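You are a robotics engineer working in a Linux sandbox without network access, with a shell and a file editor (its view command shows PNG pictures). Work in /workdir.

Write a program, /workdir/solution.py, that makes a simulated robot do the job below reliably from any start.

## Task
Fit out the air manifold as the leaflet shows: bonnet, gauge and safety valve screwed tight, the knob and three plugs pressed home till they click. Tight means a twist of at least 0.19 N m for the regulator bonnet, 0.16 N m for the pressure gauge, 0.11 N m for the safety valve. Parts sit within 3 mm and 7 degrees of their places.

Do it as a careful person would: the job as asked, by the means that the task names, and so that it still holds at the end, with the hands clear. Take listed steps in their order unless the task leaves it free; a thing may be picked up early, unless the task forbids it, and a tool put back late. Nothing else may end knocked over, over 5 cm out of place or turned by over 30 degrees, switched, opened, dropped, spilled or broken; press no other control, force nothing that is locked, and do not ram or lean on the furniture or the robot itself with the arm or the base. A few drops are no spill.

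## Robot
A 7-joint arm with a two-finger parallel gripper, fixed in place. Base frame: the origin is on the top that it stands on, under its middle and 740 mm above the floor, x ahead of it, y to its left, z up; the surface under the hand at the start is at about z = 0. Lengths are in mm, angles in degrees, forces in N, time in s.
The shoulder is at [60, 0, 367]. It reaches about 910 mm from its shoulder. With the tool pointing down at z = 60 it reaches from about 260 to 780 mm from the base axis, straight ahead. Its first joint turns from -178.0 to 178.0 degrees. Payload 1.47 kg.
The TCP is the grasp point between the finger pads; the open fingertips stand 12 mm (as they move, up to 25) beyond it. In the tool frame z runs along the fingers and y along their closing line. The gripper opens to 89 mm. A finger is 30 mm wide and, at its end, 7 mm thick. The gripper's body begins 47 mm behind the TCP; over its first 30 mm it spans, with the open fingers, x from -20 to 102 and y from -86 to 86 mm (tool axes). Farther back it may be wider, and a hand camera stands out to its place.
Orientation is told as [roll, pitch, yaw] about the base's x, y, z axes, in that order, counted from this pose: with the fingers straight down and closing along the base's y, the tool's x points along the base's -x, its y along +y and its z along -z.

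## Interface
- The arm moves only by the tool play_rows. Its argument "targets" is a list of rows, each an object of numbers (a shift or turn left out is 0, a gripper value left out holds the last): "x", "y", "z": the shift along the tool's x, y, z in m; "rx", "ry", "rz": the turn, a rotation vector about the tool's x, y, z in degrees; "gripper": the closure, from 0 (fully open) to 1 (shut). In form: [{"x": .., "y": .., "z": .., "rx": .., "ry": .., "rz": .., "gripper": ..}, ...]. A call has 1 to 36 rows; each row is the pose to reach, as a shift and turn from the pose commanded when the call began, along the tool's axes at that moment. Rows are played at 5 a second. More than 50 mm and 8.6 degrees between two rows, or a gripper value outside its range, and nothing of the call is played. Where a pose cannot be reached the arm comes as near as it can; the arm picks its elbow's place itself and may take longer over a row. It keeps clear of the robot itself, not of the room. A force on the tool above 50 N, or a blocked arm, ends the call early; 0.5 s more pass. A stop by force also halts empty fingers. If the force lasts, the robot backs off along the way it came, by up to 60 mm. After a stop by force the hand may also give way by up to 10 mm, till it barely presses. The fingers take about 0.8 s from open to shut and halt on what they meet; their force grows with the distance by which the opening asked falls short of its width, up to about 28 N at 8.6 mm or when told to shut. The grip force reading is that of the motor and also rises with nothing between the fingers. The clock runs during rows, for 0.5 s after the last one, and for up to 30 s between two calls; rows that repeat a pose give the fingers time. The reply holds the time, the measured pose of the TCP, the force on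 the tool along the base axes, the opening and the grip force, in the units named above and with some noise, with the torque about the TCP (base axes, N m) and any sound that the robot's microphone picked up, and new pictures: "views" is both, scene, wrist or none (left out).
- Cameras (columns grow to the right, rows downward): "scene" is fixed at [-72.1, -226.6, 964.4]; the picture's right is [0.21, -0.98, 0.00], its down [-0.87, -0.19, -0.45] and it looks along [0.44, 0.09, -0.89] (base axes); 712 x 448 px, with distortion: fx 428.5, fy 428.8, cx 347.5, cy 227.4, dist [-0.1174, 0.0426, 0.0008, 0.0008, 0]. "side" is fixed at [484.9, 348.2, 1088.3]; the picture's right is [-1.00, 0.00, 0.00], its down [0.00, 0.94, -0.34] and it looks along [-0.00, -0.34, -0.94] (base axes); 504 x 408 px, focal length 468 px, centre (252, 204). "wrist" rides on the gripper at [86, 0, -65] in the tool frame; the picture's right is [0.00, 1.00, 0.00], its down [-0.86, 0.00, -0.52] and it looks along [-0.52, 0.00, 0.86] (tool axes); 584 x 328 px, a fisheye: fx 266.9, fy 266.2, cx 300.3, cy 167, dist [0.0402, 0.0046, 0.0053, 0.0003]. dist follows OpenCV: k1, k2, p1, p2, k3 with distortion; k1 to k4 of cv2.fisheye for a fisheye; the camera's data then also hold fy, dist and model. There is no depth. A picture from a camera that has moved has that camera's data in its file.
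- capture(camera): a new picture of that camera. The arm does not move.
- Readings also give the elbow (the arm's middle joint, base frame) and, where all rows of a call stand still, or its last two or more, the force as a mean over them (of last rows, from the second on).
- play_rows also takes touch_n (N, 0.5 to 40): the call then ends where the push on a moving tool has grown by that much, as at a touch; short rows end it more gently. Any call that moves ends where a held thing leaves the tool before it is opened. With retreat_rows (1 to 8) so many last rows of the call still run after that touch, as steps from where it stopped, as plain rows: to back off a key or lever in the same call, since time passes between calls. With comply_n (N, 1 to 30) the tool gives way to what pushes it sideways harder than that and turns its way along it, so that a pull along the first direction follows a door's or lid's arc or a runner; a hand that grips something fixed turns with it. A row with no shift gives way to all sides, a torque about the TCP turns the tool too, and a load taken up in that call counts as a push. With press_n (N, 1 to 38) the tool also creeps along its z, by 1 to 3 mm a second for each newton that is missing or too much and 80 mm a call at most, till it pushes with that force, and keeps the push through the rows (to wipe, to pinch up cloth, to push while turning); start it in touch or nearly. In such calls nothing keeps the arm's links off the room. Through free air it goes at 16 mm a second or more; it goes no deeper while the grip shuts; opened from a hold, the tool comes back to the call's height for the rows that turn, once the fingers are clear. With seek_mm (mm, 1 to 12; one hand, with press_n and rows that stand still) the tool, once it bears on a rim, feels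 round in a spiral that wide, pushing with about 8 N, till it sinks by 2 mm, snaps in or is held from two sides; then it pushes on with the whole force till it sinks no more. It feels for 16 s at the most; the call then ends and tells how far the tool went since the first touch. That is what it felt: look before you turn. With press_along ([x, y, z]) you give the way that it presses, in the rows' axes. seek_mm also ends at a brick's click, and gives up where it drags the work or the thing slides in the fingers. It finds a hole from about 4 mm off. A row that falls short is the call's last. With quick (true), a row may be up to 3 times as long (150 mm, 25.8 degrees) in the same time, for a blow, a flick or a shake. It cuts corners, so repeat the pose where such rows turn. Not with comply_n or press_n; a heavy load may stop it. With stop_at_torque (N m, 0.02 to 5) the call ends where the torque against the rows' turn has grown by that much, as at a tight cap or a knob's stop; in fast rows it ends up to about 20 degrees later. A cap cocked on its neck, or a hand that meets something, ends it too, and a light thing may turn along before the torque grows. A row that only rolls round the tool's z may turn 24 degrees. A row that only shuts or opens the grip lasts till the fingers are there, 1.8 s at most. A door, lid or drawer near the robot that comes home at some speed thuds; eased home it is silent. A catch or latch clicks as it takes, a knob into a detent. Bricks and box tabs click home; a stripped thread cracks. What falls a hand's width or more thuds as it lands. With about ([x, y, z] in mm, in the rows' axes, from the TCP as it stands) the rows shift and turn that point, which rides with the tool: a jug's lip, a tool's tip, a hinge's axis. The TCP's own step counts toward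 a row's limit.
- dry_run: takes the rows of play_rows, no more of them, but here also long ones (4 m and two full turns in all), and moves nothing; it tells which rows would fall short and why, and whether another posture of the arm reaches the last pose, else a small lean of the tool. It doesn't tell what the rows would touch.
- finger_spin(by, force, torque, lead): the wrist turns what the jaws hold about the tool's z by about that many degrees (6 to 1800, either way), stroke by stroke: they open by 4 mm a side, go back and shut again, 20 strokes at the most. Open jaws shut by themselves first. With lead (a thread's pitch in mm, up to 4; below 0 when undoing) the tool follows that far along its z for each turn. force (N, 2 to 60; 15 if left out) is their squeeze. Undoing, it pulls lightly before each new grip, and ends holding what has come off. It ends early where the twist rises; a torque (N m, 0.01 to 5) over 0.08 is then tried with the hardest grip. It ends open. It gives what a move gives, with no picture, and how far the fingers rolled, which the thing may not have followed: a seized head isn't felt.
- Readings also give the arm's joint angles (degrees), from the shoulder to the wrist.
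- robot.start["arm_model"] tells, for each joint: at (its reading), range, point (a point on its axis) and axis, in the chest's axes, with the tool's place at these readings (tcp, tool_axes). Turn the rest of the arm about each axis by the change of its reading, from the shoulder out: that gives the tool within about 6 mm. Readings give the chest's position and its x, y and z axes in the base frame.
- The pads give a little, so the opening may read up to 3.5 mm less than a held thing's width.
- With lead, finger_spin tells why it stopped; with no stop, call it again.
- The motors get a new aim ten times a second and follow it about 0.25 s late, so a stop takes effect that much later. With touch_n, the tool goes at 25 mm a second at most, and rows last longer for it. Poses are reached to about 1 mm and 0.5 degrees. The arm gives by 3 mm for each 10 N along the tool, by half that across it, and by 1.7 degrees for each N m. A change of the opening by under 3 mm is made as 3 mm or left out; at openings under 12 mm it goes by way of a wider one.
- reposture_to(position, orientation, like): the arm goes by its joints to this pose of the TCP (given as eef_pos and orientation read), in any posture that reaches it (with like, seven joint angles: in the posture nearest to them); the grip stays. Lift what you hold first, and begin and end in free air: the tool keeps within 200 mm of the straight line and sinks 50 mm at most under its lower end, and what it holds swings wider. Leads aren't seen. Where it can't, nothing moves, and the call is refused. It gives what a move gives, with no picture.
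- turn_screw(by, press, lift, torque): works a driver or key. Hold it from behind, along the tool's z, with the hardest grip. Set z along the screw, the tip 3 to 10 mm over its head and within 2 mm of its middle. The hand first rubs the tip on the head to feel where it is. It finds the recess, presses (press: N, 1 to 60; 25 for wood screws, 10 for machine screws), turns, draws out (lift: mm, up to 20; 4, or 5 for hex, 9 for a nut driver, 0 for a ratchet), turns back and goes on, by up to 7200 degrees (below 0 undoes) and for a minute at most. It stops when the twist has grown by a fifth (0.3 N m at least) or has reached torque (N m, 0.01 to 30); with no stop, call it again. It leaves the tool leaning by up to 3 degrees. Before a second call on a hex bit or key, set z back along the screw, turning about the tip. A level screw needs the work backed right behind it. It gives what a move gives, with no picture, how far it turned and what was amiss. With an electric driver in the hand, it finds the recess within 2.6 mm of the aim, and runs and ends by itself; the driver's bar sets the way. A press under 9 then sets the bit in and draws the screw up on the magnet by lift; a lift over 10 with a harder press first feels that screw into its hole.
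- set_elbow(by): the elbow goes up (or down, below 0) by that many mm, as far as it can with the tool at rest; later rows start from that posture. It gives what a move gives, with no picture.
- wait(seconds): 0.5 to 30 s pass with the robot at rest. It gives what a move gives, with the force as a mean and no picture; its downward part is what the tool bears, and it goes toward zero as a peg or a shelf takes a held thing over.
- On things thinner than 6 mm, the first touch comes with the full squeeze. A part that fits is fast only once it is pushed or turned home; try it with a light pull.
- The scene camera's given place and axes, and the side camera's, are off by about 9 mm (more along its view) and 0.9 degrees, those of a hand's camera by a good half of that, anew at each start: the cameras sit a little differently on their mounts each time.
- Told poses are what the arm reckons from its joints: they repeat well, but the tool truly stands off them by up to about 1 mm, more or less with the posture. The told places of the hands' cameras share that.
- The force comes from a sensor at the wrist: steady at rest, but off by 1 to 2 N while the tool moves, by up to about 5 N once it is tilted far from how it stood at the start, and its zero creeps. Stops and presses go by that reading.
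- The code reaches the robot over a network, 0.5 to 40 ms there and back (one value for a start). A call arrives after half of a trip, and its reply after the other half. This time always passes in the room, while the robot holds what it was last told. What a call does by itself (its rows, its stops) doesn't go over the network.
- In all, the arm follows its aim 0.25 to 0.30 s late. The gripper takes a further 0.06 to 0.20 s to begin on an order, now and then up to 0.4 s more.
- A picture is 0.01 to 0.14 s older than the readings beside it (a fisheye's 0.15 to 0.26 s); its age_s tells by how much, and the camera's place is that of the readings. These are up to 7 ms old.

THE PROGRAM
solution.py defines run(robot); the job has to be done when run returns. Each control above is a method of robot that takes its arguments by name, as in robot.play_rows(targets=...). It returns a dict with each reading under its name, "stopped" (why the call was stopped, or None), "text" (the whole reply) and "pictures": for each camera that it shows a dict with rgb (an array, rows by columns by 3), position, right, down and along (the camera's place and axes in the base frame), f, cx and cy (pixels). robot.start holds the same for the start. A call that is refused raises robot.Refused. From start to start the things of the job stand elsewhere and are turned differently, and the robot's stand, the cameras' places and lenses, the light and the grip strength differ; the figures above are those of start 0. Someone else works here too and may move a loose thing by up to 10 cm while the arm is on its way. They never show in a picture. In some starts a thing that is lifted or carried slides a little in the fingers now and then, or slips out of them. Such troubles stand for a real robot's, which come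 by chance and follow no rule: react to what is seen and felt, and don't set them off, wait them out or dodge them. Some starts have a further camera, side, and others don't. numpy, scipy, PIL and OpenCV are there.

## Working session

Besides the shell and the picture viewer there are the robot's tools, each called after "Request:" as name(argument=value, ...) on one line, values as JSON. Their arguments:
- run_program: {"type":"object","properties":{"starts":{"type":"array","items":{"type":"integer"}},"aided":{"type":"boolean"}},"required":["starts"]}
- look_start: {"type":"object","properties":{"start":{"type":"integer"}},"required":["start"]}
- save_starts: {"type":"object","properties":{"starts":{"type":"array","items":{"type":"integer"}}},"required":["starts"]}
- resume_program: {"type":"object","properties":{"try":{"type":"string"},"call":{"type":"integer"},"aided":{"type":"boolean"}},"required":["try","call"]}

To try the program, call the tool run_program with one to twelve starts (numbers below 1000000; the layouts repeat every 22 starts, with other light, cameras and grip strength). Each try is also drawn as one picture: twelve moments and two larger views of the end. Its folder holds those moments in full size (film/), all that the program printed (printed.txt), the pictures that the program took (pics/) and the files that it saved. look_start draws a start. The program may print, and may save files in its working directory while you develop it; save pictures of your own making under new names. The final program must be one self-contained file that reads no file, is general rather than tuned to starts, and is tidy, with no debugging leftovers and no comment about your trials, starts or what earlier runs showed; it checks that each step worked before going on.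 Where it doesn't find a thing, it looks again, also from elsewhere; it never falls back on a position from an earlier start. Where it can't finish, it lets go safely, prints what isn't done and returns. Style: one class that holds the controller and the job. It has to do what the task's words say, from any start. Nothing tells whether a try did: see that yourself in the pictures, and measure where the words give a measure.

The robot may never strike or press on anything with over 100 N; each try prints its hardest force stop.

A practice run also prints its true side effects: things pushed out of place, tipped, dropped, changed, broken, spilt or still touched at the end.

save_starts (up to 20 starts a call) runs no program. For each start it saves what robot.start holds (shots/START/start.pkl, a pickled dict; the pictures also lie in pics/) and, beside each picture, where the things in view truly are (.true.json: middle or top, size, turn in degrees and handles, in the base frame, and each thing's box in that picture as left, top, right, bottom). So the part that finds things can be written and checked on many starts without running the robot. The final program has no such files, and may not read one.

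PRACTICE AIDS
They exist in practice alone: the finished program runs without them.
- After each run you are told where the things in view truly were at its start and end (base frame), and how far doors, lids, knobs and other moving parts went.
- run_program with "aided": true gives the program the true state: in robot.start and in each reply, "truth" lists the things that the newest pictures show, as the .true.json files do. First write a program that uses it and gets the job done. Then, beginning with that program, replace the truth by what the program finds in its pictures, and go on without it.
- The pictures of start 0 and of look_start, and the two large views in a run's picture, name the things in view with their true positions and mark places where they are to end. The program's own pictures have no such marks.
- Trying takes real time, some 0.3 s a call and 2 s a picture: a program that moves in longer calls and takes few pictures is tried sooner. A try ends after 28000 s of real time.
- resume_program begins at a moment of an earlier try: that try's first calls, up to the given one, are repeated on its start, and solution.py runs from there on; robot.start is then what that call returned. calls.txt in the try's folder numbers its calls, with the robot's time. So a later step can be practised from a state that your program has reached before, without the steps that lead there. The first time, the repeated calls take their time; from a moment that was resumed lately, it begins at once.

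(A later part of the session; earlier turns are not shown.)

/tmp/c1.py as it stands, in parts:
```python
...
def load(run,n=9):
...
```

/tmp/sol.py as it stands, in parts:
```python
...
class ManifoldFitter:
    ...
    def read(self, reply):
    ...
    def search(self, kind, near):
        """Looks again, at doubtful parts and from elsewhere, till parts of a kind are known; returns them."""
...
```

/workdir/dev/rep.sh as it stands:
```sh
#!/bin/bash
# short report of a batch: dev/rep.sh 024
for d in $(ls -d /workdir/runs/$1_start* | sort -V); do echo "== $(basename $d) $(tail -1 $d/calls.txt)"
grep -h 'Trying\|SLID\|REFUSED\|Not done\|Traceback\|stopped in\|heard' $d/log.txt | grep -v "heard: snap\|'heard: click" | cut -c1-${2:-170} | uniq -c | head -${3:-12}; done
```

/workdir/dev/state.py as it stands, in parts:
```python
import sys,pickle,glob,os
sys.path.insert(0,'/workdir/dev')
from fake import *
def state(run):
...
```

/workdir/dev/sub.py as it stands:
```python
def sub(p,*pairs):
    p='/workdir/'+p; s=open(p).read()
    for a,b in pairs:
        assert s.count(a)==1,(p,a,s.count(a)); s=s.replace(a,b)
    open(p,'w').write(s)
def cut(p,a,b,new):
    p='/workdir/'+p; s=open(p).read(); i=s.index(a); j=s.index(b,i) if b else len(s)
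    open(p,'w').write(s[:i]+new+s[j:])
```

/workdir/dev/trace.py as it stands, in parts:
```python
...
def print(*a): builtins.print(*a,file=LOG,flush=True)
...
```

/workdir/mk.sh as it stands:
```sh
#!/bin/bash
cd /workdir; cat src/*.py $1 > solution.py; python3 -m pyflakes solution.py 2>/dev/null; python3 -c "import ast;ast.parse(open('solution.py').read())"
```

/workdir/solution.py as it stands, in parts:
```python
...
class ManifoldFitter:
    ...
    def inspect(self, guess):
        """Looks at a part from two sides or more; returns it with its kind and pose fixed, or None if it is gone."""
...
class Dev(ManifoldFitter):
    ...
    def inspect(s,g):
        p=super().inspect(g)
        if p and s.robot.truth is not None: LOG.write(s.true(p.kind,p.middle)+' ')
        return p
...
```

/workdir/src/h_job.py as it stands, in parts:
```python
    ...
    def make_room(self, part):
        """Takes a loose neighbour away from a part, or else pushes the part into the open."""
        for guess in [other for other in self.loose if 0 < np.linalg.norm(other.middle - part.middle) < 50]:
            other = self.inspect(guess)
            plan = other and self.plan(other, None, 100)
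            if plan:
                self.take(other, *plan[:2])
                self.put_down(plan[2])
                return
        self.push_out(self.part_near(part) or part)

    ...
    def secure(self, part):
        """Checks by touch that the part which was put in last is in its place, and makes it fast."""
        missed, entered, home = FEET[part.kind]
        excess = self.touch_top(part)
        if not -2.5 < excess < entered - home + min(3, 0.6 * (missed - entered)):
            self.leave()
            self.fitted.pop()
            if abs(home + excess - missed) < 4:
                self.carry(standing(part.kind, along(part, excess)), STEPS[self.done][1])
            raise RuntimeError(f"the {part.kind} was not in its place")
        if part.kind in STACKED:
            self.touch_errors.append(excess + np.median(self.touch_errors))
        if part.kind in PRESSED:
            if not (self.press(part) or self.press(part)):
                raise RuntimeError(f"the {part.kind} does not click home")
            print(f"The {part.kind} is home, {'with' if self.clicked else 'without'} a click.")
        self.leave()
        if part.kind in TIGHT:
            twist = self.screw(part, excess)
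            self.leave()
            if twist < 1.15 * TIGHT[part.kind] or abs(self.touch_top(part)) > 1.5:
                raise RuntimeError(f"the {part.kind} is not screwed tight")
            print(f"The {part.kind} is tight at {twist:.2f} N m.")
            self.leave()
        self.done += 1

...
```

```bash
cd /workdir; ./mk.sh; dev/rep.sh 048 150 8; python3 - <<'E'
import glob,re,collections
for f in sorted(glob.glob('runs/048*/log.txt')):
    L=open(f).read().split('\n'); out=[]
    for i,l in enumerate(L):
        m=re.search(r'touch_top\(<(\w+) .*-> (-?[\d.]+)',l)
        if m: out.append(f'{m[1][:3]}{float(m[2]):+.1f}')
        m=re.search(r'is tight at ([\d.]+)',l)
        if m: out.append('T'+m[1])
        if l.startswith('P1'): out.append('P'+re.findall(r'P(\d+)\[',l)[-1])
        if 'without' in l: out.append('NOCLICK')
    print(f[14:-8],' '.join(out))
E
```

```text
== 048_start1026 831 1264.3 s play_rows
      1 Trying again: the seat is not seen where it was.
== 048_start1028 870 1339.6 s play_rows
      3 Trying again: no grip fitted the plug where it lay.
      4    REFUSED reposture_to it found no way there; nothing moved
== 048_start1029 791 1207.9 s play_rows
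      3    REFUSED reposture_to it found no way there; nothing moved
== 048_start1033 855 1305.8 s play_rows
      1 Trying again: the fingers closed on 0.0 mm, which is not the plug.
== 048_start1035 795 1189.7 s play_rows
      1 Trying again: the fingers closed on 0.0 mm, which is not the plug.
      2    REFUSED reposture_to it found no way there; nothing moved
== 048_start1036 771 1173.7 s play_rows
      1    REFUSED reposture_to it found no way there; nothing moved
== 048_start1037 804 1232.7 s play_rows
      7    REFUSED reposture_to it found no way there; nothing moved
== 048_start1038 772 1204.3 s play_rows
== 048_start1039 855 1311.1 s play_rows
      3    REFUSED reposture_to it found no way there; nothing moved
== 048_start1040 838 1274.7 s play_rows
      1 Trying again: the fingers closed on 0.0 mm, which is not the piston.
      1 Trying again: the held thing left the tool; the commanded pose is now the measured one.
      3    REFUSED reposture_to it found no way there; nothing moved
== 048_start1041 847 1294.1 s play_rows
== 048_start1042 849 1313.7 s play_rows
1026 pop+0.2 pis+0.1 spr+0.0 spr-0.2 sea-0.1 bon+4.7 bon+0.1 T0.31 kno+1.1 P24 gau+5.8 gau+0.7 T0.26 val+5.8 val+0.2 T0.26 plu+4.8 P18 plu+4.5 P18 plu+4.3 P18
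1028 pop+0.5 pis+0.2 spr-0.1 sea+0.1 bon+4.4 bon-0.0 T0.29 kno+1.2 P24 gau+5.6 gau+0.4 T0.26 val+5.8 val+0.3 T0.21 plu+4.4 P18 plu+4.4 P18 plu+4.4 P18
1029 pop-0.1 pis-0.3 spr-0.4 sea+0.0 bon+4.5 bon+0.1 T0.30 kno+1.4 P24 gau+5.5 gau+0.4 T0.26 val+5.7 val+0.3 T0.20 plu+4.7 P18 plu+4.7 P18 plu+4.6 P24
1033 pop+2.0 pis+0.9 spr-0.5 sea+0.2 bon+4.7 bon-0.1 T0.61 kno+0.9 P24 gau+5.5 gau+0.1 T0.24 val+5.2 val+0.0 T0.22 plu+4.1 P18 plu+4.3 P24 plu+2.7 P18
1035 pop+0.4 pis+0.2 spr+0.3 sea-0.0 bon+4.8 bon+0.2 T0.34 kno+1.1 P24 gau+5.7 gau+0.5 T0.24 val+5.8 val+0.2 T0.17 plu+4.4 P18 plu+4.7 P18 plu+4.6 P18
1036 pop+1.2 pis+0.4 spr-0.2 sea+0.1 bon+4.5 bon+0.4 T0.29 kno+1.3 P24 gau+5.7 gau+0.4 T0.25 val+5.6 val-0.1 T0.19 plu+4.3 P18 plu+4.3 P18 plu+4.3 P18
1037 pop+0.2 pis+0.3 spr+0.1 sea+0.1 bon+4.5 bon+0.1 T0.31 kno+1.3 P24 gau+5.8 gau+0.6 T0.25 val+5.6 val+0.3 T0.21 plu+4.6 P18 plu+4.7 P18 plu+5.2 P18
1038 pop+0.1 pis+0.1 spr-0.1 sea-0.1 bon+4.5 bon+0.2 T0.30 kno+1.3 P24 gau+6.0 gau+0.4 T0.27 val+5.9 val+0.6 T0.26 plu+5.0 P18 plu+4.8 P18 plu+4.6 P18
1039 pop+0.7 pis+0.4 spr+0.1 sea+0.2 bon+4.5 bon+0.2 T0.29 kno+1.1 P24 gau+5.6 gau+0.3 T0.26 val+5.6 val+0.2 T0.22 plu+4.5 P18 plu+4.4 P18 plu+4.1 P18
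1040 pop+0.2 pop-0.1 pis+0.1 spr+0.1 sea+0.0 bon+4.6 bon+0.0 T0.30 kno+1.0 P18 gau+5.9 gau+0.4 T0.27 val+5.8 val+0.3 T0.17 plu+4.7 P18 plu+4.7 P18 plu+5.0 P18
1041 pop+0.2 pis+0.2 spr+0.1 sea-0.1 bon+4.5 bon+0.2 T0.31 kno+1.1 P24 gau+5.8 gau+0.4 T0.24 val+5.9 val+0.6 T0.20 plu+4.9 P18 plu+4.8 P24 plu+5.0 P18
1042 pop+0.2 pis+0.1 spr-0.1 sea+0.1 bon+4.4 bon+0.0 T0.31 kno+1.0 P24 gau+5.5 gau+0.4 T0.25 val+5.9 val+0.3 T0.20 plu+4.8 P18 plu+4.7 P18 plu+4.7 P18
```

```bash
cd /workdir && grep -n "screw(<bonnet" runs/048_start1033/log.txt | cut -c1-400; grep -n "calibrate" runs/048_start1033/log.txt | cut -c1-200; python3 -c "
import pickle,glob
for f in sorted(glob.glob('runs/048*/state.pkl')):
    s=pickle.load(open(f,'rb')); print(f[14:18],s['origin'].round(1),s['mount_error'].round(1))
"; sed -n 1,40p runs/048_start1028/log.txt | grep -v hemmed | cut -c1-230 | tail -n +8; grep -h "screw(" runs/0[34]*/log.txt | python3 -c "
import sys,re,collections
D=collections.defaultdict(list)
for l in sys.stdin:
    m=re.search(r'screw\(<(\w+).*-> ([\d.]+)',l)
    if m: D[m[1]].append(float(m[2]))
for k,v in D.items(): print(k,len(v),sorted(v)[:3],sorted(v)[-8:])"
```

```text
65:T0.00 270 270 270 78 167! 4 T0.12 4 T0.17 4 T0.19 4 T0.24 4 T0.25 4 T0.25 4 T0.61 #280-334 t547 screw(<bonnet [414.6 258.9  76.3] ax[  0   0 100] m0.00> 4.70) -> 0.61
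3:#14-41 t54 calibrate() -> None
1026 [ 5.901e+02  2.933e+02 -2.000e-01] [ 5.8  2.1 -1.4 -0.  -0.2 -0.2]
1028 [ 4.841e+02  3.992e+02 -4.000e-01] [ 0.7  4.3  3.4 -0.3  0.  -0.1]
1029 [2.100e+02 4.247e+02 2.000e-01] [ 0.6  0.4 -7.7  0.2 -0.1 -0.3]
1033 [ 4.146e+02  2.589e+02 -2.000e-01] [-4.6 -6.9  3.3 -0.1  0.1  0.5]
1035 [ 5.199e+02  2.226e+02 -2.000e-01] [ 1.2 -6.6  1.  -0.  -0.2 -0.6]
1036 [ 5.255e+02 -1.105e+02 -4.000e-01] [-4.9  0.3 -0.  -0.3  0.1  0.5]
1037 [ 424.4 -211.1   -0.5] [ 0.7  2.6  4.6 -0.   0.5  0.4]
1038 [ 5.196e+02  4.348e+02 -2.000e-01] [ 4.5 -0.5  0.6  0.2  0.2 -0.1]
1039 [449.2 222.7  -0.6] [-0.1 -0.9 -3.5  0.3 -0.1  0.3]
1040 [ 2.098e+02  4.749e+02 -4.000e-01] [-0.4  5.3 -0.3  0.6  0.2  0.1]
1041 [211.1 474.8  -0.5] [-1.3  4.  -6.8  0.   0.5  0.1]
1042 [ 5.192e+02  2.226e+02 -3.000e-01] [-1.1 -1.7 -5.9  0.  -0.4 -0.1]
#60-66 t104 inspect(<plug [359.7 211.6   9. ] ax[-99 -12   0] m0.71>) -> <plug [360.1 211.8   9. ] ax[-99 -11   0] m0.80>
#66-66 t104 plan(<plug [360.1 211.8   9. ] ax[-99 -11   0] m0.80> None 100) -> None
#66-66 t104 plan_push(<plug [360.1 211.8   9. ] ax[-99 -11   0] m0.80>) -> None
#66-66 t104 push_out(<plug [360.1 211.8   9. ] ax[-99 -11   0] m0.80>) -> None
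#66-66 t104 make_room(<plug [360.1 211.8   9. ] ax[-99 -11   0] m0.80>) -> None
Trying again: no grip fitted the plug where it lay.
#66-74 t118 inspect(<plug [360.1 211.8   9. ] ax[-99 -11   0] m0.80>) -> <plug [360.  212.2   9. ] ax[-99 -11   0] m0.80>
#74-74 t118 plan(<plug [360.  212.2   9. ] ax[-99 -11   0] m0.80> None 100) -> None
#74-74 t118 plan_push(<plug [360.  212.2   9. ] ax[-99 -11   0] m0.80>) -> None
#74-74 t118 push_out(<plug [360.  212.2   9. ] ax[-99 -11   0] m0.80>) -> None
#74-74 t118 make_room(<plug [360.  212.2   9. ] ax[-99 -11   0] m0.80>) -> None
Trying again: no grip fitted the plug where it lay.
#74-82 t131 inspect(<plug [360.  212.2   9. ] ax[-99 -11   0] m0.80>) -> <plug [360.2 212.2   9. ] ax[-99 -11   0] m0.81>
#82-82 t131 plan(<plug [360.2 212.2   9. ] ax[-99 -11   0] m0.81> None 100) -> None
#82-82 t131 plan_push(<plug [360.2 212.2   9. ] ax[-99 -11   0] m0.81>) -> None
#82-82 t131 push_out(<plug [360.2 212.2   9. ] ax[-99 -11   0] m0.81>) -> None
#82-82 t131 make_room(<plug [360.2 212.2   9. ] ax[-99 -11   0] m0.81>) -> None
Trying again: no grip fitted the plug where it lay.
#82-82 t131 plan(<valve [391.3 362.5  11.5] ax[79 61 -7] m0.79> [392.3 307.2  -0.4] 100) -> (<grip slNone w53.0 c45 tipH27> <at [385.4 370.5  24.1] q[ 49  29   0 123   0  28 -79] op67.0 c41> <at [165.  407.1  24.1] q[  76   20    
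#82-89 t149 inspect(<valve [389.6 364.3  11.5] ax[79 61 -7] m0.79>) -> <valve [389.5 364.6  11.5] ax[79 61 -7] m0.81>
#89-89 t149 plan(<valve [389.5 364.6  11.5] ax[79 61 -7] m0.81> None 100) -> (<grip slNone w54.0 c48 tipH26> <at [385.4 369.   23.9] q[ 49  29   0 123   0  28 -86] op68.0 c6> <at [168.6 409.   23.9] q[  75   21    0  138    0   21
#92-94 t160 last_look -> ([0.1 0.1 0. ] R)
#89-99 t169 take -> None
#99-106 t181 put_down -> None
#106-106 t181 plan(<spring [557.2 397.4  14. ] ax[  0   0 100] m0.86> [484.1 399.2  -0.4] 100) -> None
#106-114 t198 inspect(<spring [560.2 397.4  14. ] ax[  0   0 100] m0.92>) -> <spring [559.9 397.   14. ] ax[  0   0 100] m0.91>
#114-114 t198 plan(<spring [559.9 397.   14. ] ax[  0   0 100] m0.91> None 100) -> (<grip sl-10 w20 c5 tipH8> <at [561.6 393.9  32.2] q[35 50  0 84 14 46 86] op34 c9> <at [317.5 354.9  32.2] q[ 52  22   0 133  21  28  62] op34 c50
#118-120 t207 last_look -> ([-0.1 -0.   0. ] R)
bonnet 39 [0.29, 0.29, 0.29] [0.33, 0.33, 0.33, 0.33, 0.34, 0.41, 0.54, 0.61]
gauge 39 [0.24, 0.24, 0.24] [0.26, 0.26, 0.27, 0.27, 0.27, 0.27, 0.27, 0.27]
valve 37 [0.17, 0.17, 0.17] [0.21, 0.21, 0.22, 0.22, 0.22, 0.24, 0.26, 0.26]
```

```bash
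cd /workdir && for k in bonnet gauge valve; do grep -h "screw(<$k" runs/04[28]*/log.txt runs/034*/log.txt | sed -E 's/.*! //; s/#.*//; s/4 T//g' | tail -n 22 | cut -c1-110; echo; done; grep -h "screw(<bonnet.*-> 0.[456]" runs/0*/log.txt | cut -c1-200; grep -l -i crack runs/*/log.txt runs/*/printed.txt 2>/dev/null
```

```text
0.09 0.15 0.18 0.25 0.30 
0.12 0.17 0.19 0.24 0.25 0.25 0.61 
0.13 0.17 0.21 0.28 0.28 0.18 0.24 0.34 
0.18 0.20 0.25 0.30 
0.09 0.15 0.19 0.26 0.30 
0.17 0.19 0.25 0.30 
0.15 0.18 0.25 0.28 0.30 
0.15 0.17 0.20 0.23 0.28 0.31 
0.12 0.16 0.20 0.25 0.31 
0.11 0.17 0.23 0.23 0.29 
0.15 0.20 0.26 0.29 
0.17 0.22 0.24 0.32 
0.11 0.15 0.20 0.27 0.33 
0.14 0.20 0.22 0.28 0.30 
0.14 0.19 0.23 0.24 0.33 
0.12 0.16 0.15 0.26 0.30 
0.17 0.17 0.20 0.24 0.28 0.26 0.54 
0.15 0.22 0.28 0.29 0.34 
0.14 0.18 0.24 0.30 
0.18 0.22 0.28 0.34 
0.14 0.19 0.22 0.30 
0.18 0.22 0.28 0.29 

0.10 0.17 0.17 0.24 
0.13 0.15 0.22 0.24 
0.10 0.15 0.17 0.22 0.23 
0.12 0.16 0.22 0.26 
0.10 0.14 0.19 0.22 0.24 
0.12 0.18 0.20 0.27 
0.15 0.16 0.23 0.26 
0.12 0.17 0.20 0.28 
0.10 0.12 0.19 0.22 0.24 
0.10 0.13 0.19 0.20 0.23 
0.10 0.13 0.18 0.22 
0.15 0.17 0.22 0.24 
0.12 0.16 0.21 0.22 0.27 
0.14 0.18 0.23 0.25 
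0.11 0.14 0.19 0.23 0.26 
0.13 0.18 0.21 0.27 
0.15 0.18 0.24 0.28 
0.14 0.15 0.22 0.25 
0.11 0.17 0.17 0.25 
0.14 0.20 0.20 0.26 0.27 
0.10 0.12 0.20 0.21 0.26 
0.16 0.15 0.18 0.23 

0.12 0.11 0.17 0.16 0.21 
0.09 0.10 0.11 0.12 0.14 0.14 0.19 
0.10 0.09 0.09 0.14 0.15 0.15 0.21 
0.08 0.10 0.07 0.15 
0.13 0.15 0.16 0.17 0.20 
0.07 0.13 0.15 0.15 0.15 0.13 0.21 
0.09 0.09 0.16 0.16 0.15 0.26 
0.10 0.14 0.14 0.13 0.14 0.15 0.23 
0.11 0.11 0.16 0.15 0.18 
0.09 0.07 0.13 0.14 0.18 
0.06 0.04 0.11 0.13 0.12 0.17 
0.08 0.11 0.13 0.13 0.14 0.23 
0.11 0.14 0.14 0.15 0.18 
0.09 0.13 0.13 0.17 0.15 0.17 0.12 0.16 0.22 
0.07 0.13 0.14 0.17 0.18 
0.11 0.15 0.15 0.16 0.16 0.12 0.16 0.21 
0.09 0.12 0.13 0.14 0.16 0.14 0.18 
0.10 0.12 0.13 0.14 0.14 0.18 0.15 0.14 0.22 
0.14 0.15 0.10 0.16 0.20 
0.12 0.10 0.12 0.16 0.17 0.19 
0.12 0.14 0.15 0.16 0.17 0.24 
0.08 0.10 0.11 0.11 0.15 

T0.03 270 270 182 88 248! 4 T0.18 4 T0.20 4 T0.25 4 T0.28 4 T0.27 4 T0.56 #357-410 t612 screw(<bonnet [484.4 398.6  76.4] ax[  0   0 100] m0.00> 4.01) -> 0.53
T0.03 270 270 270 35 208! 4 T0.12 4 T0.18 4 T0.23 4 T0.25 4 T0.31 4 T0.32 4 T0.28 4 T0.30 4 T0.45 #370-432 t614 screw(<bonnet [209.5 474.9  76.3] ax[  0   0 100] m0.00> 4.52) -> 0.41
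T0.00 270 270 270 39 207! 4 T0.17 4 T0.17 4 T0.20 4 T0.24 4 T0.28 4 T0.26 4 T0.54 #469-524 t738 screw(<bonnet [208.7 424.8  76.1] ax[  0   0 100] m0.00> 4.54) -> 0.54
T0.00 270 270 270 78 167! 4 T0.12 4 T0.17 4 T0.19 4 T0.24 4 T0.25 4 T0.25 4 T0.61 #280-334 t547 screw(<bonnet [414.6 258.9  76.3] ax[  0   0 100] m0.00> 4.70) -> 0.61
```

```bash
cd /workdir && cat > /tmp/e4.py <<'E'
import sys; sys.path.insert(0,'/workdir/dev')
from sub import *
sub('src/h_job.py',
('''        for guess in [other for other in self.loose if 0 < np.linalg.norm(other.middle - part.middle) < 50]:
            other = self.inspect(guess)
''','''        def distance(other):
            return np.linalg.norm(other.middle - part.middle)

        for guess in sorted((other for other in self.loose if 0 < distance(other) < 65), key=distance):
            other = self.inspect(guess)
'''),
('entered - home + min(3, 0.6 * (missed - entered))','entered - home + 2 + (missed - entered) / 9'))
E
python3 /tmp/e4.py && ./mk.sh && awk 'length>120' src/*.py; sed -n '/def make_room/,/def clear_top/p' solution.py; cp solution.py /tmp/sol_049.py
```

```text
    def make_room(self, part):
        """Takes a loose neighbour away from a part, or else pushes the part into the open."""
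        def distance(other):
            return np.linalg.norm(other.middle - part.middle)

        for guess in sorted((other for other in self.loose if 0 < distance(other) < 65), key=distance):
            other = self.inspect(guess)
            plan = other and self.plan(other, None, 100)
            if plan:
                self.take(other, *plan[:2])
                self.put_down(plan[2])
                return
        self.push_out(self.part_near(part) or part)

    def pick_up(self, part, place=None, patience=100):
        """Takes a part and returns where it is to go; where no grip fits, it makes room for the next attempt."""
        plan = self.plan(part, place, patience)
        if not plan:
            self.make_room(part)
            raise RuntimeError(f"no grip fitted the {part.kind} where it lay")
        grip, pick, drop = plan
        self.take(part, grip, pick)
        return drop

    def carry(self, part, x, patience=100):
        """Takes a part and puts it in its place, or down on the bench where it needs a new grip."""
        drop = self.pick_up(part, self.at(x, 0, 0), patience)
        if not drop.final:
            return self.put_down(drop)
        try:
            self.put_in(drop)
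        finally:
            self.fitted.append(standing(part.kind, self.at(x, 0, FEET[part.kind][2])))

    def bring(self, kind, x):
        """Finds a part and gets it into its place."""
        for count in range(1, 7):
            self.carry(self.find(kind, self.position), x, 100 * count)
            if len(self.fitted) > self.done:
                return
        raise RuntimeError(f"the {kind} could not be stood up")

    def secure(self, part):
        """Checks by touch that the part which was put in last is in its place, and makes it fast."""
        missed, entered, home = FEET[part.kind]
        excess = self.touch_top(part)
        if not -2.5 < excess < entered - home + 2 + (missed - entered) / 9:
            self.leave()
            self.fitted.pop()
            if abs(home + excess - missed) < 4:
                self.carry(standing(part.kind, along(part, excess)), STEPS[self.done][1])
            raise RuntimeError(f"the {part.kind} was not in its place")
        if part.kind in STACKED:
            self.touch_errors.append(excess + np.median(self.touch_errors))
        if part.kind in PRESSED:
            if not (self.press(part) or self.press(part)):
                raise RuntimeError(f"the {part.kind} does not click home")
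            print(f"The {part.kind} is home, {'with' if self.clicked else 'without'} a click.")
        self.leave()
        if part.kind in TIGHT:
            twist = self.screw(part, excess)
            self.leave()
            if twist < 1.15 * TIGHT[part.kind] or abs(self.touch_top(part)) > 1.5:
                raise RuntimeError(f"the {part.kind} is not screwed tight")
            print(f"The {part.kind} is tight at {twist:.2f} N m.")
            self.leave()
        self.done += 1

    def clear_top(self):
```

Request:
run_program(starts=[1043,1044,1045,1046,1047,1048,1049,1050,1051,1052,1053,1054], aided=false)

```text
start 1043: the program ran to its end; ended at 1223 s after 791 calls; force stops 0; side effects: none; picture: runs/049_start1043/film.png
truly, at the start (base frame, mm): valve poppet middle [416.0, 482.0, 18.0], turned 132.0 degrees; nylon piston middle [88.0, 463.0, 13.0], turned -55.0 degrees; coil spring middle [85.0, 397.0, 14.0], turned 76.0 degrees; spring seat middle [34.0, 713.0, 9.0], turned 38.0 degrees; regulator bonnet middle [131.0, 569.0, 21.0], turned -88.0 degrees; regulator knob middle [152.0, 212.0, 10.0], turned 54.0 degrees; pressure gauge middle [120.0, 675.0, 21.0], turned 117.0 degrees; safety valve middle [396.0, 428.0, 11.0], turned -107.0 degrees; blanking plug middle [260.0, 544.0, 9.0], turned -166.0 degrees; blanking plug middle [258.0, 393.0, 9.0], turned 40.0 degrees; blanking plug middle [144.0, 339.0, 9.0], turned 150.0 degrees
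truly, at the end (base frame, mm): valve poppet middle [210.0, 575.0, 40.0], turned 117.0 degrees; nylon piston middle [210.0, 576.0, 59.0], turned -174.0 degrees; coil spring middle [210.0, 576.0, 76.0], turned -44.0 degrees; spring seat middle [210.0, 576.0, 90.0], turned 53.0 degrees; regulator bonnet middle [210.0, 575.0, 76.0], turned 40.0 degrees; regulator knob middle [210.0, 575.0, 115.0], turned -126.0 degrees; pressure gauge middle [210.0, 505.0, 45.0], turned 2.0 degrees; safety valve middle [210.0, 445.0, 50.0], turned 153.0 degrees; blanking plug middle [210.0, 360.0, 65.0], turned -178.0 degrees; blanking plug middle [210.0, 320.0, 65.0], turned 169.0 degrees; blanking plug middle [210.0, 400.0, 65.0], turned 159.0 degrees; plug block middle [348.0, 316.0, 12.0], turned -92.0 degrees; drilled block middle [330.0, 600.0, 9.0], turned -90.0 degrees; leaflet middle [555.0, 533.0, 133.0], turned -94.0 degrees
The bonnet is tight at 0.30 N m.
The knob is home, with a click.
The gauge is tight at 0.27 N m.
The valve is tight at 0.17 N m.
The plug is home, with a click.
The plug is home, with a click.
The plug is home, with a click.
Done: the manifold is fitted out.

start 1044: the program ran to its end; ended at 1321 s after 854 calls; force stops 0; side effects: none; picture: runs/049_start1044/film.png
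truly, at the start (base frame, mm): valve poppet middle [770.0, 173.0, 18.0], turned -24.0 degrees; nylon piston middle [303.0, 235.0, 13.0], turned -63.0 degrees; coil spring middle [534.0, 434.0, 14.0], turned 112.0 degrees; spring seat middle [676.0, 363.0, 9.0], turned -12.0 degrees; regulator bonnet middle [784.0, 309.0, 21.0], turned -15.0 degrees; regulator knob middle [352.0, 138.0, 10.0], turned -82.0 degrees; pressure gauge middle [461.0, 356.0, 21.0], turned -174.0 degrees; safety valve middle [610.0, 227.0, 11.0], turned 154.0 degrees; blanking plug middle [397.0, -153.0, 9.0], turned 27.0 degrees; blanking plug middle [172.0, -92.0, 9.0], turned -107.0 degrees; blanking plug middle [213.0, 43.0, 9.0], turned 164.0 degrees; plug block middle [389.0, -78.0, 12.0], turned -135.0 degrees; drilled block middle [587.0, 120.0, 9.0], turned -135.0 degrees
truly, at the end (base frame, mm): valve poppet middle [484.0, 187.0, 40.0], turned 171.0 degrees; nylon piston middle [485.0, 187.0, 59.0], turned -108.0 degrees; coil spring middle [485.0, 188.0, 76.0], turned -68.0 degrees; spring seat middle [485.0, 188.0, 90.0], turned -132.0 degrees; regulator bonnet middle [484.0, 187.0, 76.0], turned -32.0 degrees; regulator knob middle [484.0, 187.0, 115.0], turned -99.0 degrees; pressure gauge middle [435.0, 138.0, 45.0], turned 134.0 degrees; safety valve middle [392.0, 95.0, 50.0], turned -76.0 degrees; blanking plug middle [332.0, 35.0, 65.0], turned -75.0 degrees; blanking plug middle [304.0, 7.0, 65.0], turned 133.0 degrees; blanking plug middle [361.0, 64.0, 65.0], turned 80.0 degrees; plug block middle [389.0, -78.0, 12.0], turned -135.0 degrees; leaflet middle [596.0, -185.0, 133.0], turned -138.0 degrees; drilled block middle [587.0, 120.0, 9.0], turned -135.0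 degrees
The bonnet is tight at 0.30 N m.
Trying again: the knob is not seen where it was.
The knob is home, with a click.
The gauge is tight at 0.24 N m.
The valve is tight at 0.18 N m.
The plug is home, with a click.
The plug is home, with a click.
The plug is home, with a click.
Done: the manifold is fitted out.

start 1045: the program ran to its end; ended at 1241 s after 800 calls; force stops 0; side effects: none; picture: runs/049_start1045/film.png
truly, at the start (base frame, mm): valve poppet middle [687.0, -206.0, 18.0], turned -79.0 degrees; nylon piston middle [661.0, -58.0, 13.0], turned -51.0 degrees; coil spring middle [469.0, 50.0, 14.0], turned -20.0 degrees; spring seat middle [709.0, -69.0, 9.0], turned -94.0 degrees; regulator bonnet middle [725.0, -398.0, 21.0], turned 140.0 degrees; regulator knob middle [434.0, -54.0, 10.0], turned 12.0 degrees; pressure gauge middle [765.0, -225.0, 21.0], turned 41.0 degrees; safety valve middle [233.0, -281.0, 11.0], turned -155.0 degrees; blanking plug middle [148.0, -174.0, 9.0], turned -63.0 degrees; blanking plug middle [561.0, -344.0, 9.0], turned 142.0 degrees; blanking plug middle [180.0, -227.0, 9.0], turned 103.0 degrees; plug block middle [363.0, -295.0, 12.0], turned -168.0 degrees; drilled block middle [600.0, -280.0, 9.0], turned 180.0 degrees; leaflet middle [431.0, -514.0, 133.0], turned 178.0 degrees
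truly, at the end (base frame, mm): valve poppet middle [575.0, -160.0, 40.0], turned -79.0 degrees; nylon piston middle [575.0, -160.0, 59.0], turned -111.0 degrees; coil spring middle [575.0, -160.0, 76.0], turned -95.0 degrees; spring seat middle [575.0, -160.0, 90.0], turned -154.0 degrees; regulator bonnet middle [575.0, -160.0, 76.0], turned 126.0 degrees; regulator knob middle [575.0, -160.0, 115.0], turned -122.0 degrees; pressure gauge middle [505.0, -160.0, 45.0], turned -130.0 degrees; safety valve middle [445.0, -160.0, 50.0], turned 73.0 degrees; blanking plug middle [320.0, -160.0, 65.0], turned 54.0 degrees; blanking plug middle [400.0, -160.0, 65.0], turned -137.0 degrees; blanking plug middle [360.0, -160.0, 65.0], turned 94.0 degrees; plug block middle [363.0, -295.0, 12.0], turned -168.0 degrees; drilled block middle [600.0, -280.0, 9.0], turned 180.0 degrees; leaflet middle [431.0, -514.0, 133.0], turned 178.0 degrees
The bonnet is tight at 0.33 N m.
The knob is home, with a click.
The gauge is tight at 0.24 N m.
The valve is tight at 0.17 N m.
The plug is home, with a click.
The plug is home, with a click.
The plug is home, with a click.
Done: the manifold is fitted out.

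start 1046: the program ran to its end; ended at 1320 s after 843 calls; force stops 0; side effects: none; picture: runs/049_start1046/film.png
truly, at the start (base frame, mm): valve poppet middle [446.0, 413.0, 18.0], turned 71.0 degrees; nylon piston middle [687.0, 488.0, 13.0], turned -41.0 degrees; coil spring middle [788.0, 342.0, 14.0], turned 136.0 degrees; spring seat middle [362.0, 421.0, 9.0], turned 64.0 degrees; regulator bonnet middle [402.0, 500.0, 21.0], turned -85.0 degrees; regulator knob middle [175.0, 32.0, 10.0], turned -57.0 degrees; pressure gauge middle [608.0, 219.0, 21.0], turned -154.0 degrees; safety valve middle [441.0, 49.0, 11.0], turned -151.0 degrees; blanking plug middle [400.0, 383.0, 9.0], turned 136.0 degrees; blanking plug middle [276.0, 91.0, 9.0], turned 171.0 degrees; blanking plug middle [550.0, 308.0, 9.0], turned -21.0 degrees; leaflet middle [701.0, 59.0, 133.0], turned -138.0 degrees; plug block middle [444.0, 109.0, 12.0], turned -140.0 degrees
truly, at the end (base frame, mm): valve poppet middle [520.0, 364.0, 40.0], turned 11.0 degrees; nylon piston middle [520.0, 364.0, 59.0], turned 124.0 degrees; coil spring middle [520.0, 364.0, 76.0], turned -44.0 degrees; spring seat middle [520.0, 364.0, 90.0], turned 19.0 degrees; regulator bonnet middle [520.0, 364.0, 76.0], turned 171.0 degrees; regulator knob middle [520.0, 364.0, 115.0], turned -43.0 degrees; pressure gauge middle [470.0, 315.0, 45.0], turned 60.0 degrees; safety valve middle [428.0, 272.0, 50.0], turned -62.0 degrees; blanking plug middle [396.0, 240.0, 65.0], turned 171.0 degrees; blanking plug middle [368.0, 212.0, 66.0], turned -45.0 degrees; blanking plug middle [339.0, 184.0, 65.0], turned 86.0 degrees; plug block middle [444.0, 109.0, 12.0], turned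 -140.0 degrees; drilled block middle [617.0, 279.0, 9.0], turned -136.0 degrees; leaflet middle [701.0, 59.0, 133.0], turned -138.0 degrees
The bonnet is tight at 0.32 N m.
The knob is home, with a click.
The gauge is tight at 0.25 N m.
The valve is tight at 0.19 N m.
The plug is home, with a click.
The plug is home, with a click.
The plug is home, with a click.
Done: the manifold is fitted out.

start 1047: the program ran to its end; ended at 1220 s after 796 calls; force stops 0; side effects: none; picture: runs/049_start1047/film.png
truly, at the start (base frame, mm): valve poppet middle [706.0, -275.0, 18.0], turned -26.0 degrees; nylon piston middle [587.0, -149.0, 13.0], turned -2.0 degrees; coil spring middle [661.0, -214.0, 14.0], turned 92.0 degrees; spring seat middle [419.0, -120.0, 9.0], turned 0.0 degrees; regulator bonnet middle [811.0, -332.0, 21.0], turned -111.0 degrees; regulator knob middle [13.0, -208.0, 10.0], turned -146.0 degrees; pressure gauge middle [323.0, -111.0, 21.0], turned 32.0 degrees; safety valve middle [368.0, -288.0, 11.0], turned 103.0 degrees; blanking plug middle [164.0, -220.0, 9.0], turned -147.0 degrees; blanking plug middle [422.0, -388.0, 9.0], turned -131.0 degrees; blanking plug middle [214.0, -104.0, 9.0], turned -170.0 degrees; leaflet middle [306.0, -530.0, 133.0], turned 179.0 degrees; plug block middle [270.0, -330.0, 12.0], turned 180.0 degrees
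truly, at the end (base frame, mm): valve poppet middle [525.0, -210.0, 40.0], turned -41.0 degrees; nylon piston middle [526.0, -210.0, 59.0], turned -2.0 degrees; coil spring middle [525.0, -210.0, 76.0], turned 17.0 degrees; spring seat middle [525.0, -210.0, 90.0], turned 0.0 degrees; regulator bonnet middle [525.0, -210.0, 76.0], turned -64.0 degrees; regulator knob middle [525.0, -210.0, 115.0], turned -178.0 degrees; pressure gauge middle [455.0, -210.0, 45.0], turned -52.0 degrees; safety valve middle [395.0, -210.0, 50.0], turned -91.0 degrees; blanking plug middle [270.0, -210.0, 65.0], turned -76.0 degrees; blanking plug middle [350.0, -210.0, 65.0], turned -150.0 degrees; blanking plug middle [310.0, -210.0, 65.0], turned -123.0 degrees; plug block middle [270.0, -330.0, 12.0], turned 180.0 degrees; leaflet middle [306.0, -530.0, 133.0], turned 179.0 degrees; drilled block middle [550.0, -330.0, 9.0], turned 180.0 degrees
The bonnet is tight at 0.29 N m.
The knob is home, with a click.
The gauge is tight at 0.24 N m.
The valve is tight at 0.18 N m.
The plug is home, with a click.
Trying again: the fingers closed on 0.0 mm, which is not the plug.
The plug is home, with a click.
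The plug is home, with a click.
Done: the manifold is fitted out.

start 1048: the program ran to its end; ended at 1234 s after 812 calls; force stops 0; side effects: none; picture: runs/049_start1048/film.png
truly, at the start (base frame, mm): valve poppet middle [620.0, 380.0, 18.0], turned -103.0 degrees; nylon piston middle [677.0, 340.0, 13.0], turned -115.0 degrees; coil spring middle [680.0, 421.0, 14.0], turned 143.0 degrees; spring seat middle [592.0, 32.0, 9.0], turned 157.0 degrees; regulator bonnet middle [587.0, 453.0, 21.0], turned 85.0 degrees; regulator knob middle [350.0, 243.0, 10.0], turned -135.0 degrees; pressure gauge middle [553.0, 335.0, 21.0], turned 178.0 degrees; safety valve middle [561.0, -1.0, 11.0], turned -142.0 degrees; blanking plug middle [328.0, 47.0, 9.0], turned 56.0 degrees; blanking plug middle [499.0, -172.0, 9.0], turned -157.0 degrees; blanking plug middle [410.0, 32.0, 9.0], turned -25.0 degrees; plug block middle [495.0, 28.0, 12.0], turned -135.0 degrees; leaflet middle [767.0, -6.0, 133.0], turned -139.0 degrees
truly, at the end (base frame, mm): valve poppet middle [590.0, 294.0, 40.0], turned -118.0 degrees; nylon piston middle [591.0, 293.0, 59.0], turned 156.0 degrees; coil spring middle [591.0, 294.0, 76.0], turned -172.0 degrees; spring seat middle [591.0, 294.0, 90.0], turned -128.0 degrees; regulator bonnet middle [590.0, 293.0, 76.0], turned -40.0 degrees; regulator knob middle [590.0, 293.0, 115.0], turned 151.0 degrees; pressure gauge middle [541.0, 244.0, 45.0], turned 80.0 degrees; safety valve middle [499.0, 201.0, 50.0], turned -38.0 degrees; blanking plug middle [410.0, 113.0, 65.0], turned 177.0 degrees; blanking plug middle [467.0, 170.0, 65.0], turned -79.0 degrees; blanking plug middle [438.0, 141.0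, 65.0], turned 168.0 degrees; plug block middle [495.0, 28.0, 12.0], turned -135.0 degrees; drilled block middle [693.0, 226.0, 9.0], turned -135.0 degrees; leaflet middle [767.0, -6.0, 133.0], turned -139.0 degrees
The bonnet is tight at 0.33 N m.
The knob is home, with a click.
The gauge is tight at 0.27 N m.
The valve is tight at 0.17 N m.
Trying again: the fingers closed on 0.0 mm, which is not the plug.
The plug is home, with a click.
The plug is home, with a click.
The plug is home, with a click.
Done: the manifold is fitted out.

start 1049: the program ran to its end; ended at 1245 s after 800 calls; force stops 0; side effects: none; picture: runs/049_start1049/film.png
truly, at the start (base frame, mm): valve poppet middle [495.0, 229.0, 18.0], turned -77.0 degrees; nylon piston middle [518.0, 270.0, 13.0], turned 120.0 degrees; coil spring middle [561.0, 352.0, 14.0], turned 126.0 degrees; spring seat middle [473.0, 335.0, 9.0], turned -8.0 degrees; regulator bonnet middle [728.0, 345.0, 21.0], turned -106.0 degrees; regulator knob middle [189.0, 32.0, 10.0], turned 14.0 degrees; pressure gauge middle [382.0, 14.0, 21.0], turned 137.0 degrees; safety valve middle [487.0, 125.0, 11.0], turned 29.0 degrees; blanking plug middle [547.0, 3.0, 9.0], turned -29.0 degrees; blanking plug middle [296.0, -85.0, 9.0], turned 54.0 degrees; blanking plug middle [372.0, -174.0, 9.0], turned 99.0 degrees; drilled block middle [552.0, 85.0, 9.0], turned -135.0 degrees
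truly, at the end (base frame, mm): valve poppet middle [449.0, 152.0, 40.0], turned -136.0 degrees; nylon piston middle [450.0, 152.0, 59.0], turned -59.0 degrees; coil spring middle [450.0, 152.0, 76.0], turned -9.0 degrees; spring seat middle [450.0, 152.0, 90.0], turned -128.0 degrees; regulator bonnet middle [449.0, 152.0, 76.0], turned 68.0 degrees; regulator knob middle [449.0, 152.0, 115.0], turned -61.0 degrees; pressure gauge middle [400.0, 102.0, 45.0], turned -159.0 degrees; safety valve middle [357.0, 60.0, 50.0], turned 119.0 degrees; blanking plug middle [269.0, -28.0, 65.0], turned -46.0 degrees; blanking plug middle [325.0, 28.0, 65.0], turned 89.0 degrees; blanking plug middle [297.0, 0.0, 65.0], turned -71.0 degrees; plug block middle [354.0, -113.0, 12.0], turned -135.0 degrees; leaflet middle [583.0, -166.0, 133.0], turned -134.0 degrees; drilled block middle [552.0, 85.0, 9.0], turned -135.0 degrees
The bonnet is tight at 0.29 N m.
The knob is home, with a click.
The gauge is tight at 0.28 N m.
The valve is tight at 0.17 N m.
The plug is home, with a click.
The plug is home, with a click.
The plug is home, with a click.
Done: the manifold is fitted out.

start 1050: the program ran to its end; ended at 1465 s after 970 calls; force stops 0; side effects: none; picture: runs/049_start1050/film.png
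truly, at the start (base frame, mm): valve poppet middle [724.0, 328.0, 18.0], turned 87.0 degrees; nylon piston middle [561.0, 565.0, 13.0], turned -109.0 degrees; coil spring middle [560.0, 397.0, 14.0], turned -106.0 degrees; spring seat middle [340.0, 166.0, 9.0], turned 76.0 degrees; regulator bonnet middle [280.0, 431.0, 21.0], turned 28.0 degrees; regulator knob middle [437.0, 279.0, 10.0], turned -63.0 degrees; pressure gauge middle [453.0, 540.0, 21.0], turned 132.0 degrees; safety valve middle [390.0, 365.0, 11.0], turned 38.0 degrees; blanking plug middle [361.0, 212.0, 9.0], turned 6.0 degrees; blanking plug middle [229.0, 99.0, 9.0], turned -120.0 degrees; blanking plug middle [361.0, 9.0, 9.0], turned 122.0 degrees
truly, at the end (base frame, mm): valve poppet middle [484.0, 399.0, 40.0], turned 122.0 degrees; nylon piston middle [485.0, 400.0, 59.0], turned -79.0 degrees; coil spring middle [485.0, 400.0, 76.0], turned 150.0 degrees; spring seat middle [485.0, 400.0, 90.0], turned 103.0 degrees; regulator bonnet middle [484.0, 399.0, 76.0], turned 82.0 degrees; regulator knob middle [484.0, 399.0, 115.0], turned 162.0 degrees; pressure gauge middle [435.0, 350.0, 45.0], turned 150.0 degrees; safety valve middle [393.0, 308.0, 50.0], turned -53.0 degrees; blanking plug middle [332.0, 247.0, 65.0], turned -130.0 degrees; blanking plug middle [361.0, 276.0, 65.0], turned -27.0 degrees; blanking plug middle [304.0, 219.0, 65.0], turned 121.0 degrees; plug block middle [389.0, 134.0, 12.0], turned -135.0 degrees; drilled block middle [587.0, 332.0, 9.0], turned -135.0 degrees; leaflet middle [637.0, 53.0, 133.0], turned -140.0 degrees
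Trying again: no grip fitted the plug where it lay.
Trying again: the spring is not seen where it was.
The bonnet is tight at 0.29 N m.
The knob is home, with a click.
The gauge is tight at 0.25 N m.
The valve is tight at 0.24 N m.
Trying again: the held thing left the tool; the commanded pose is now the measured one.
Trying again: the plug was not in its place.
The plug is home, with a click.
The plug is home, with a click.
The plug is home, with a click.
Done: the manifold is fitted out.

start 1051: the program ran to its end; ended at 1202 s after 799 calls; force stops 0; side effects: none; picture: runs/049_start1051/film.png
truly, at the start (base frame, mm): valve poppet middle [264.0, 235.0, 18.0], turned 98.0 degrees; nylon piston middle [345.0, 603.0, 13.0], turned -32.0 degrees; coil spring middle [126.0, 413.0, 14.0], turned 91.0 degrees; spring seat middle [237.0, 567.0, 9.0], turned -52.0 degrees; regulator bonnet middle [225.0, 761.0, 21.0], turned 135.0 degrees; regulator knob middle [154.0, -73.0, 10.0], turned -132.0 degrees; pressure gauge middle [265.0, 396.0, 21.0], turned -166.0 degrees; safety valve middle [268.0, 52.0, 11.0], turned -96.0 degrees; blanking plug middle [322.0, -44.0, 9.0], turned -121.0 degrees; blanking plug middle [137.0, 232.0, 9.0], turned -129.0 degrees; blanking plug middle [391.0, 161.0, 9.0], turned -18.0 degrees; plug block middle [330.0, 170.0, 12.0], turned -90.0 degrees; leaflet middle [545.0, 348.0, 133.0], turned -86.0 degrees; drilled block middle [330.0, 450.0, 9.0], turned -90.0 degrees
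truly, at the end (base frame, mm): valve poppet middle [210.0, 425.0, 40.0], turned 67.0 degrees; nylon piston middle [209.0, 425.0, 59.0], turned -62.0 degrees; coil spring middle [209.0, 425.0, 76.0], turned 136.0 degrees; spring seat middle [210.0, 426.0, 90.0], turned -51.0 degrees; regulator bonnet middle [210.0, 425.0, 76.0], turned 142.0 degrees; regulator knob middle [210.0, 425.0, 115.0], turned -117.0 degrees; pressure gauge middle [210.0, 355.0, 45.0], turned -99.0 degrees; safety valve middle [210.0, 295.0, 50.0], turned 166.0 degrees; blanking plug middle [210.0, 210.0, 65.0], turned -59.0 degrees; blanking plug middle [210.0, 170.0, 65.0], turned 0.0 degrees; blanking plug middle [210.0, 250.0, 66.0], turned 139.0 degrees; plug block middle [330.0, 170.0, 12.0], turned -90.0 degrees; drilled block middle [330.0, 450.0, 9.0], turned -90.0 degrees; leaflet middle [545.0, 348.0, 133.0], turned -86.0 degrees
The bonnet is tight at 0.30 N m.
The knob is home, with a click.
The gauge is tight at 0.25 N m.
The valve is tight at 0.21 N m.
The plug is home, with a click.
The plug is home, with a click.
The plug is home, with a click.
Done: the manifold is fitted out.

start 1052: the program ran to its end; ended at 1220 s after 804 calls; force stops 0; side effects: none; picture: runs/049_start1052/film.png
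truly, at the start (base frame, mm): valve poppet middle [523.0, 175.0, 18.0], turned -105.0 degrees; nylon piston middle [524.0, 537.0, 13.0], turned 32.0 degrees; coil spring middle [683.0, 342.0, 14.0], turned 12.0 degrees; spring seat middle [722.0, 474.0, 9.0], turned 8.0 degrees; regulator bonnet middle [385.0, 511.0, 21.0], turned 119.0 degrees; regulator knob middle [204.0, 229.0, 10.0], turned 11.0 degrees; pressure gauge middle [572.0, 385.0, 21.0], turned -119.0 degrees; safety valve middle [297.0, 10.0, 11.0], turned -117.0 degrees; blanking plug middle [277.0, 122.0, 9.0], turned -133.0 degrees; blanking plug middle [310.0, 286.0, 9.0], turned -115.0 degrees; blanking plug middle [321.0, 399.0, 9.0], turned -173.0 degrees; leaflet middle [648.0, 89.0, 133.0], turned -138.0 degrees; plug block middle [389.0, 134.0, 12.0], turned -135.0 degrees
truly, at the end (base frame, mm): valve poppet middle [484.0, 400.0, 40.0], turned 150.0 degrees; nylon piston middle [484.0, 399.0, 59.0], turned 15.0 degrees; coil spring middle [485.0, 399.0, 76.0], turned -62.0 degrees; spring seat middle [485.0, 399.0, 90.0], turned -142.0 degrees; regulator bonnet middle [484.0, 399.0, 76.0], turned 165.0 degrees; regulator knob middle [484.0, 399.0, 115.0], turned 41.0 degrees; pressure gauge middle [435.0, 350.0, 45.0], turned -52.0 degrees; safety valve middle [393.0, 308.0, 50.0], turned 120.0 degrees; blanking plug middle [332.0, 247.0, 65.0], turned -30.0 degrees; blanking plug middle [304.0, 219.0, 65.0], turned 138.0 degrees; blanking plug middle [361.0, 276.0, 65.0], turned -73.0 degrees; plug block middle [389.0, 134.0, 12.0], turned -135.0 degrees; drilled block middle [587.0, 332.0, 9.0], turned -135.0 degrees; leaflet middle [648.0, 89.0, 133.0], turned -138.0 degrees
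The bonnet is tight at 0.43 N m.
The knob is home, with a click.
The gauge is tight at 0.26 N m.
The valve is tight at 0.22 N m.
The plug is home, with a click.
The plug is home, with a click.
The plug is home, with a click.
Done: the manifold is fitted out.

start 1053: the program ran to its end; ended at 1469 s after 991 calls; force stops 0; side effects: none; picture: runs/049_start1053/film.png
truly, at the start (base frame, mm): valve poppet middle [513.0, 479.0, 18.0], turned 176.0 degrees; nylon piston middle [540.0, 558.0, 13.0], turned 111.0 degrees; coil spring middle [736.0, 369.0, 14.0], turned -164.0 degrees; spring seat middle [753.0, 422.0, 9.0], turned 29.0 degrees; regulator bonnet middle [396.0, 495.0, 21.0], turned 153.0 degrees; regulator knob middle [335.0, 387.0, 10.0], turned -95.0 degrees; pressure gauge middle [457.0, 380.0, 21.0], turned -98.0 degrees; safety valve middle [479.0, 147.0, 11.0], turned -151.0 degrees; blanking plug middle [308.0, -30.0, 9.0], turned -96.0 degrees; blanking plug middle [492.0, 222.0, 9.0], turned -53.0 degrees; blanking plug middle [344.0, 312.0, 9.0], turned 153.0 degrees; drilled block middle [622.0, 297.0, 9.0], turned -135.0 degrees; plug block middle [384.0, 112.0, 12.0], turned -133.0 degrees; leaflet middle [710.0, 98.0, 133.0], turned -133.0 degrees
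truly, at the end (base frame, mm): valve poppet middle [520.0, 364.0, 40.0], turned 116.0 degrees; nylon piston middle [520.0, 365.0, 59.0], turned -69.0 degrees; coil spring middle [520.0, 364.0, 76.0], turned -165.0 degrees; spring seat middle [520.0, 364.0, 90.0], turned -78.0 degrees; regulator bonnet middle [520.0, 364.0, 76.0], turned 126.0 degrees; regulator knob middle [520.0, 364.0, 115.0], turned -170.0 degrees; pressure gauge middle [470.0, 315.0, 45.0], turned 175.0 degrees; safety valve middle [428.0, 272.0, 50.0], turned -8.0 degrees; blanking plug middle [368.0, 212.0, 65.0], turned 120.0 degrees; blanking plug middle [339.0, 184.0, 65.0], turned -130.0 degrees; blanking plug middle [396.0, 240.0, 65.0], turned 90.0 degrees; plug block middle [384.0, 112.0, 12.0], turned -133.0 degrees; drilled block middle [622.0, 297.0, 9.0], turned -135.0 degrees; leaflet middle [710.0, 98.0, 133.0], turned -133.0 degrees
The bonnet is tight at 0.31 N m.
The knob is home, with a click.
The gauge is tight at 0.28 N m.
The valve is tight at 0.22 N m.
The plug is home, with a click.
Trying again: the held thing left the tool; the commanded pose is now the measured one.
Trying again: the plug was not in its place.
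Trying again: stopped in row 6: the held thing left the tool; the commanded pose is now the measured one.
The plug is home, with a click.
The plug is home, with a click.
Done: the manifold is fitted out.

start 1054: the program ran to its end; ended at 1266 s after 846 calls; force stops 0; side effects: none; picture: runs/049_start1054/film.png
truly, at the start (base frame, mm): valve poppet middle [619.0, 381.0, 18.0], turned 7.0 degrees; nylon piston middle [484.0, 387.0, 13.0], turned -117.0 degrees; coil spring middle [706.0, 329.0, 14.0], turned -172.0 degrees; spring seat middle [617.0, 278.0, 9.0], turned 123.0 degrees; regulator bonnet middle [370.0, 481.0, 21.0], turned 144.0 degrees; regulator knob middle [221.0, 245.0, 10.0], turned 68.0 degrees; pressure gauge middle [265.0, 454.0, 21.0], turned 51.0 degrees; safety valve middle [215.0, 60.0, 11.0], turned 123.0 degrees; blanking plug middle [399.0, 184.0, 9.0], turned -38.0 degrees; blanking plug middle [402.0, 79.0, 9.0], turned -8.0 degrees; blanking plug middle [85.0, 282.0, 9.0], turned 104.0 degrees; drilled block middle [516.0, 262.0, 9.0], turned -135.0 degrees; leaflet middle [608.0, 76.0, 133.0], turned -138.0 degrees
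truly, at the end (base frame, mm): valve poppet middle [414.0, 329.0, 40.0], turned -83.0 degrees; nylon piston middle [414.0, 329.0, 59.0], turned -176.0 degrees; coil spring middle [414.0, 329.0, 76.0], turned 173.0 degrees; spring seat middle [414.0, 329.0, 90.0], turned 108.0 degrees; regulator bonnet middle [414.0, 329.0, 76.0], turned -12.0 degrees; regulator knob middle [414.0, 329.0, 115.0], turned 84.0 degrees; pressure gauge middle [364.0, 279.0, 45.0], turned -54.0 degrees; safety valve middle [322.0, 237.0, 50.0], turned 151.0 degrees; blanking plug middle [290.0, 205.0, 65.0], turned -46.0 degrees; blanking plug middle [262.0, 177.0, 65.0], turned 109.0 degrees; blanking plug middle [233.0, 148.0, 65.0], turned 137.0 degrees; plug block middle [309.0, 28.0, 12.0], turned -129.0 degrees; drilled block middle [516.0, 262.0, 9.0], turned -135.0 degrees; leaflet middle [608.0, 76.0, 133.0], turned -138.0 degrees
The bonnet is tight at 0.29 N m.
The knob is home, with a click.
The gauge is tight at 0.45 N m.
The valve is tight at 0.18 N m.
The plug is home, with a click.
The plug is home, with a click.
The plug is home, with a click.
Done: the manifold is fitted out.
```

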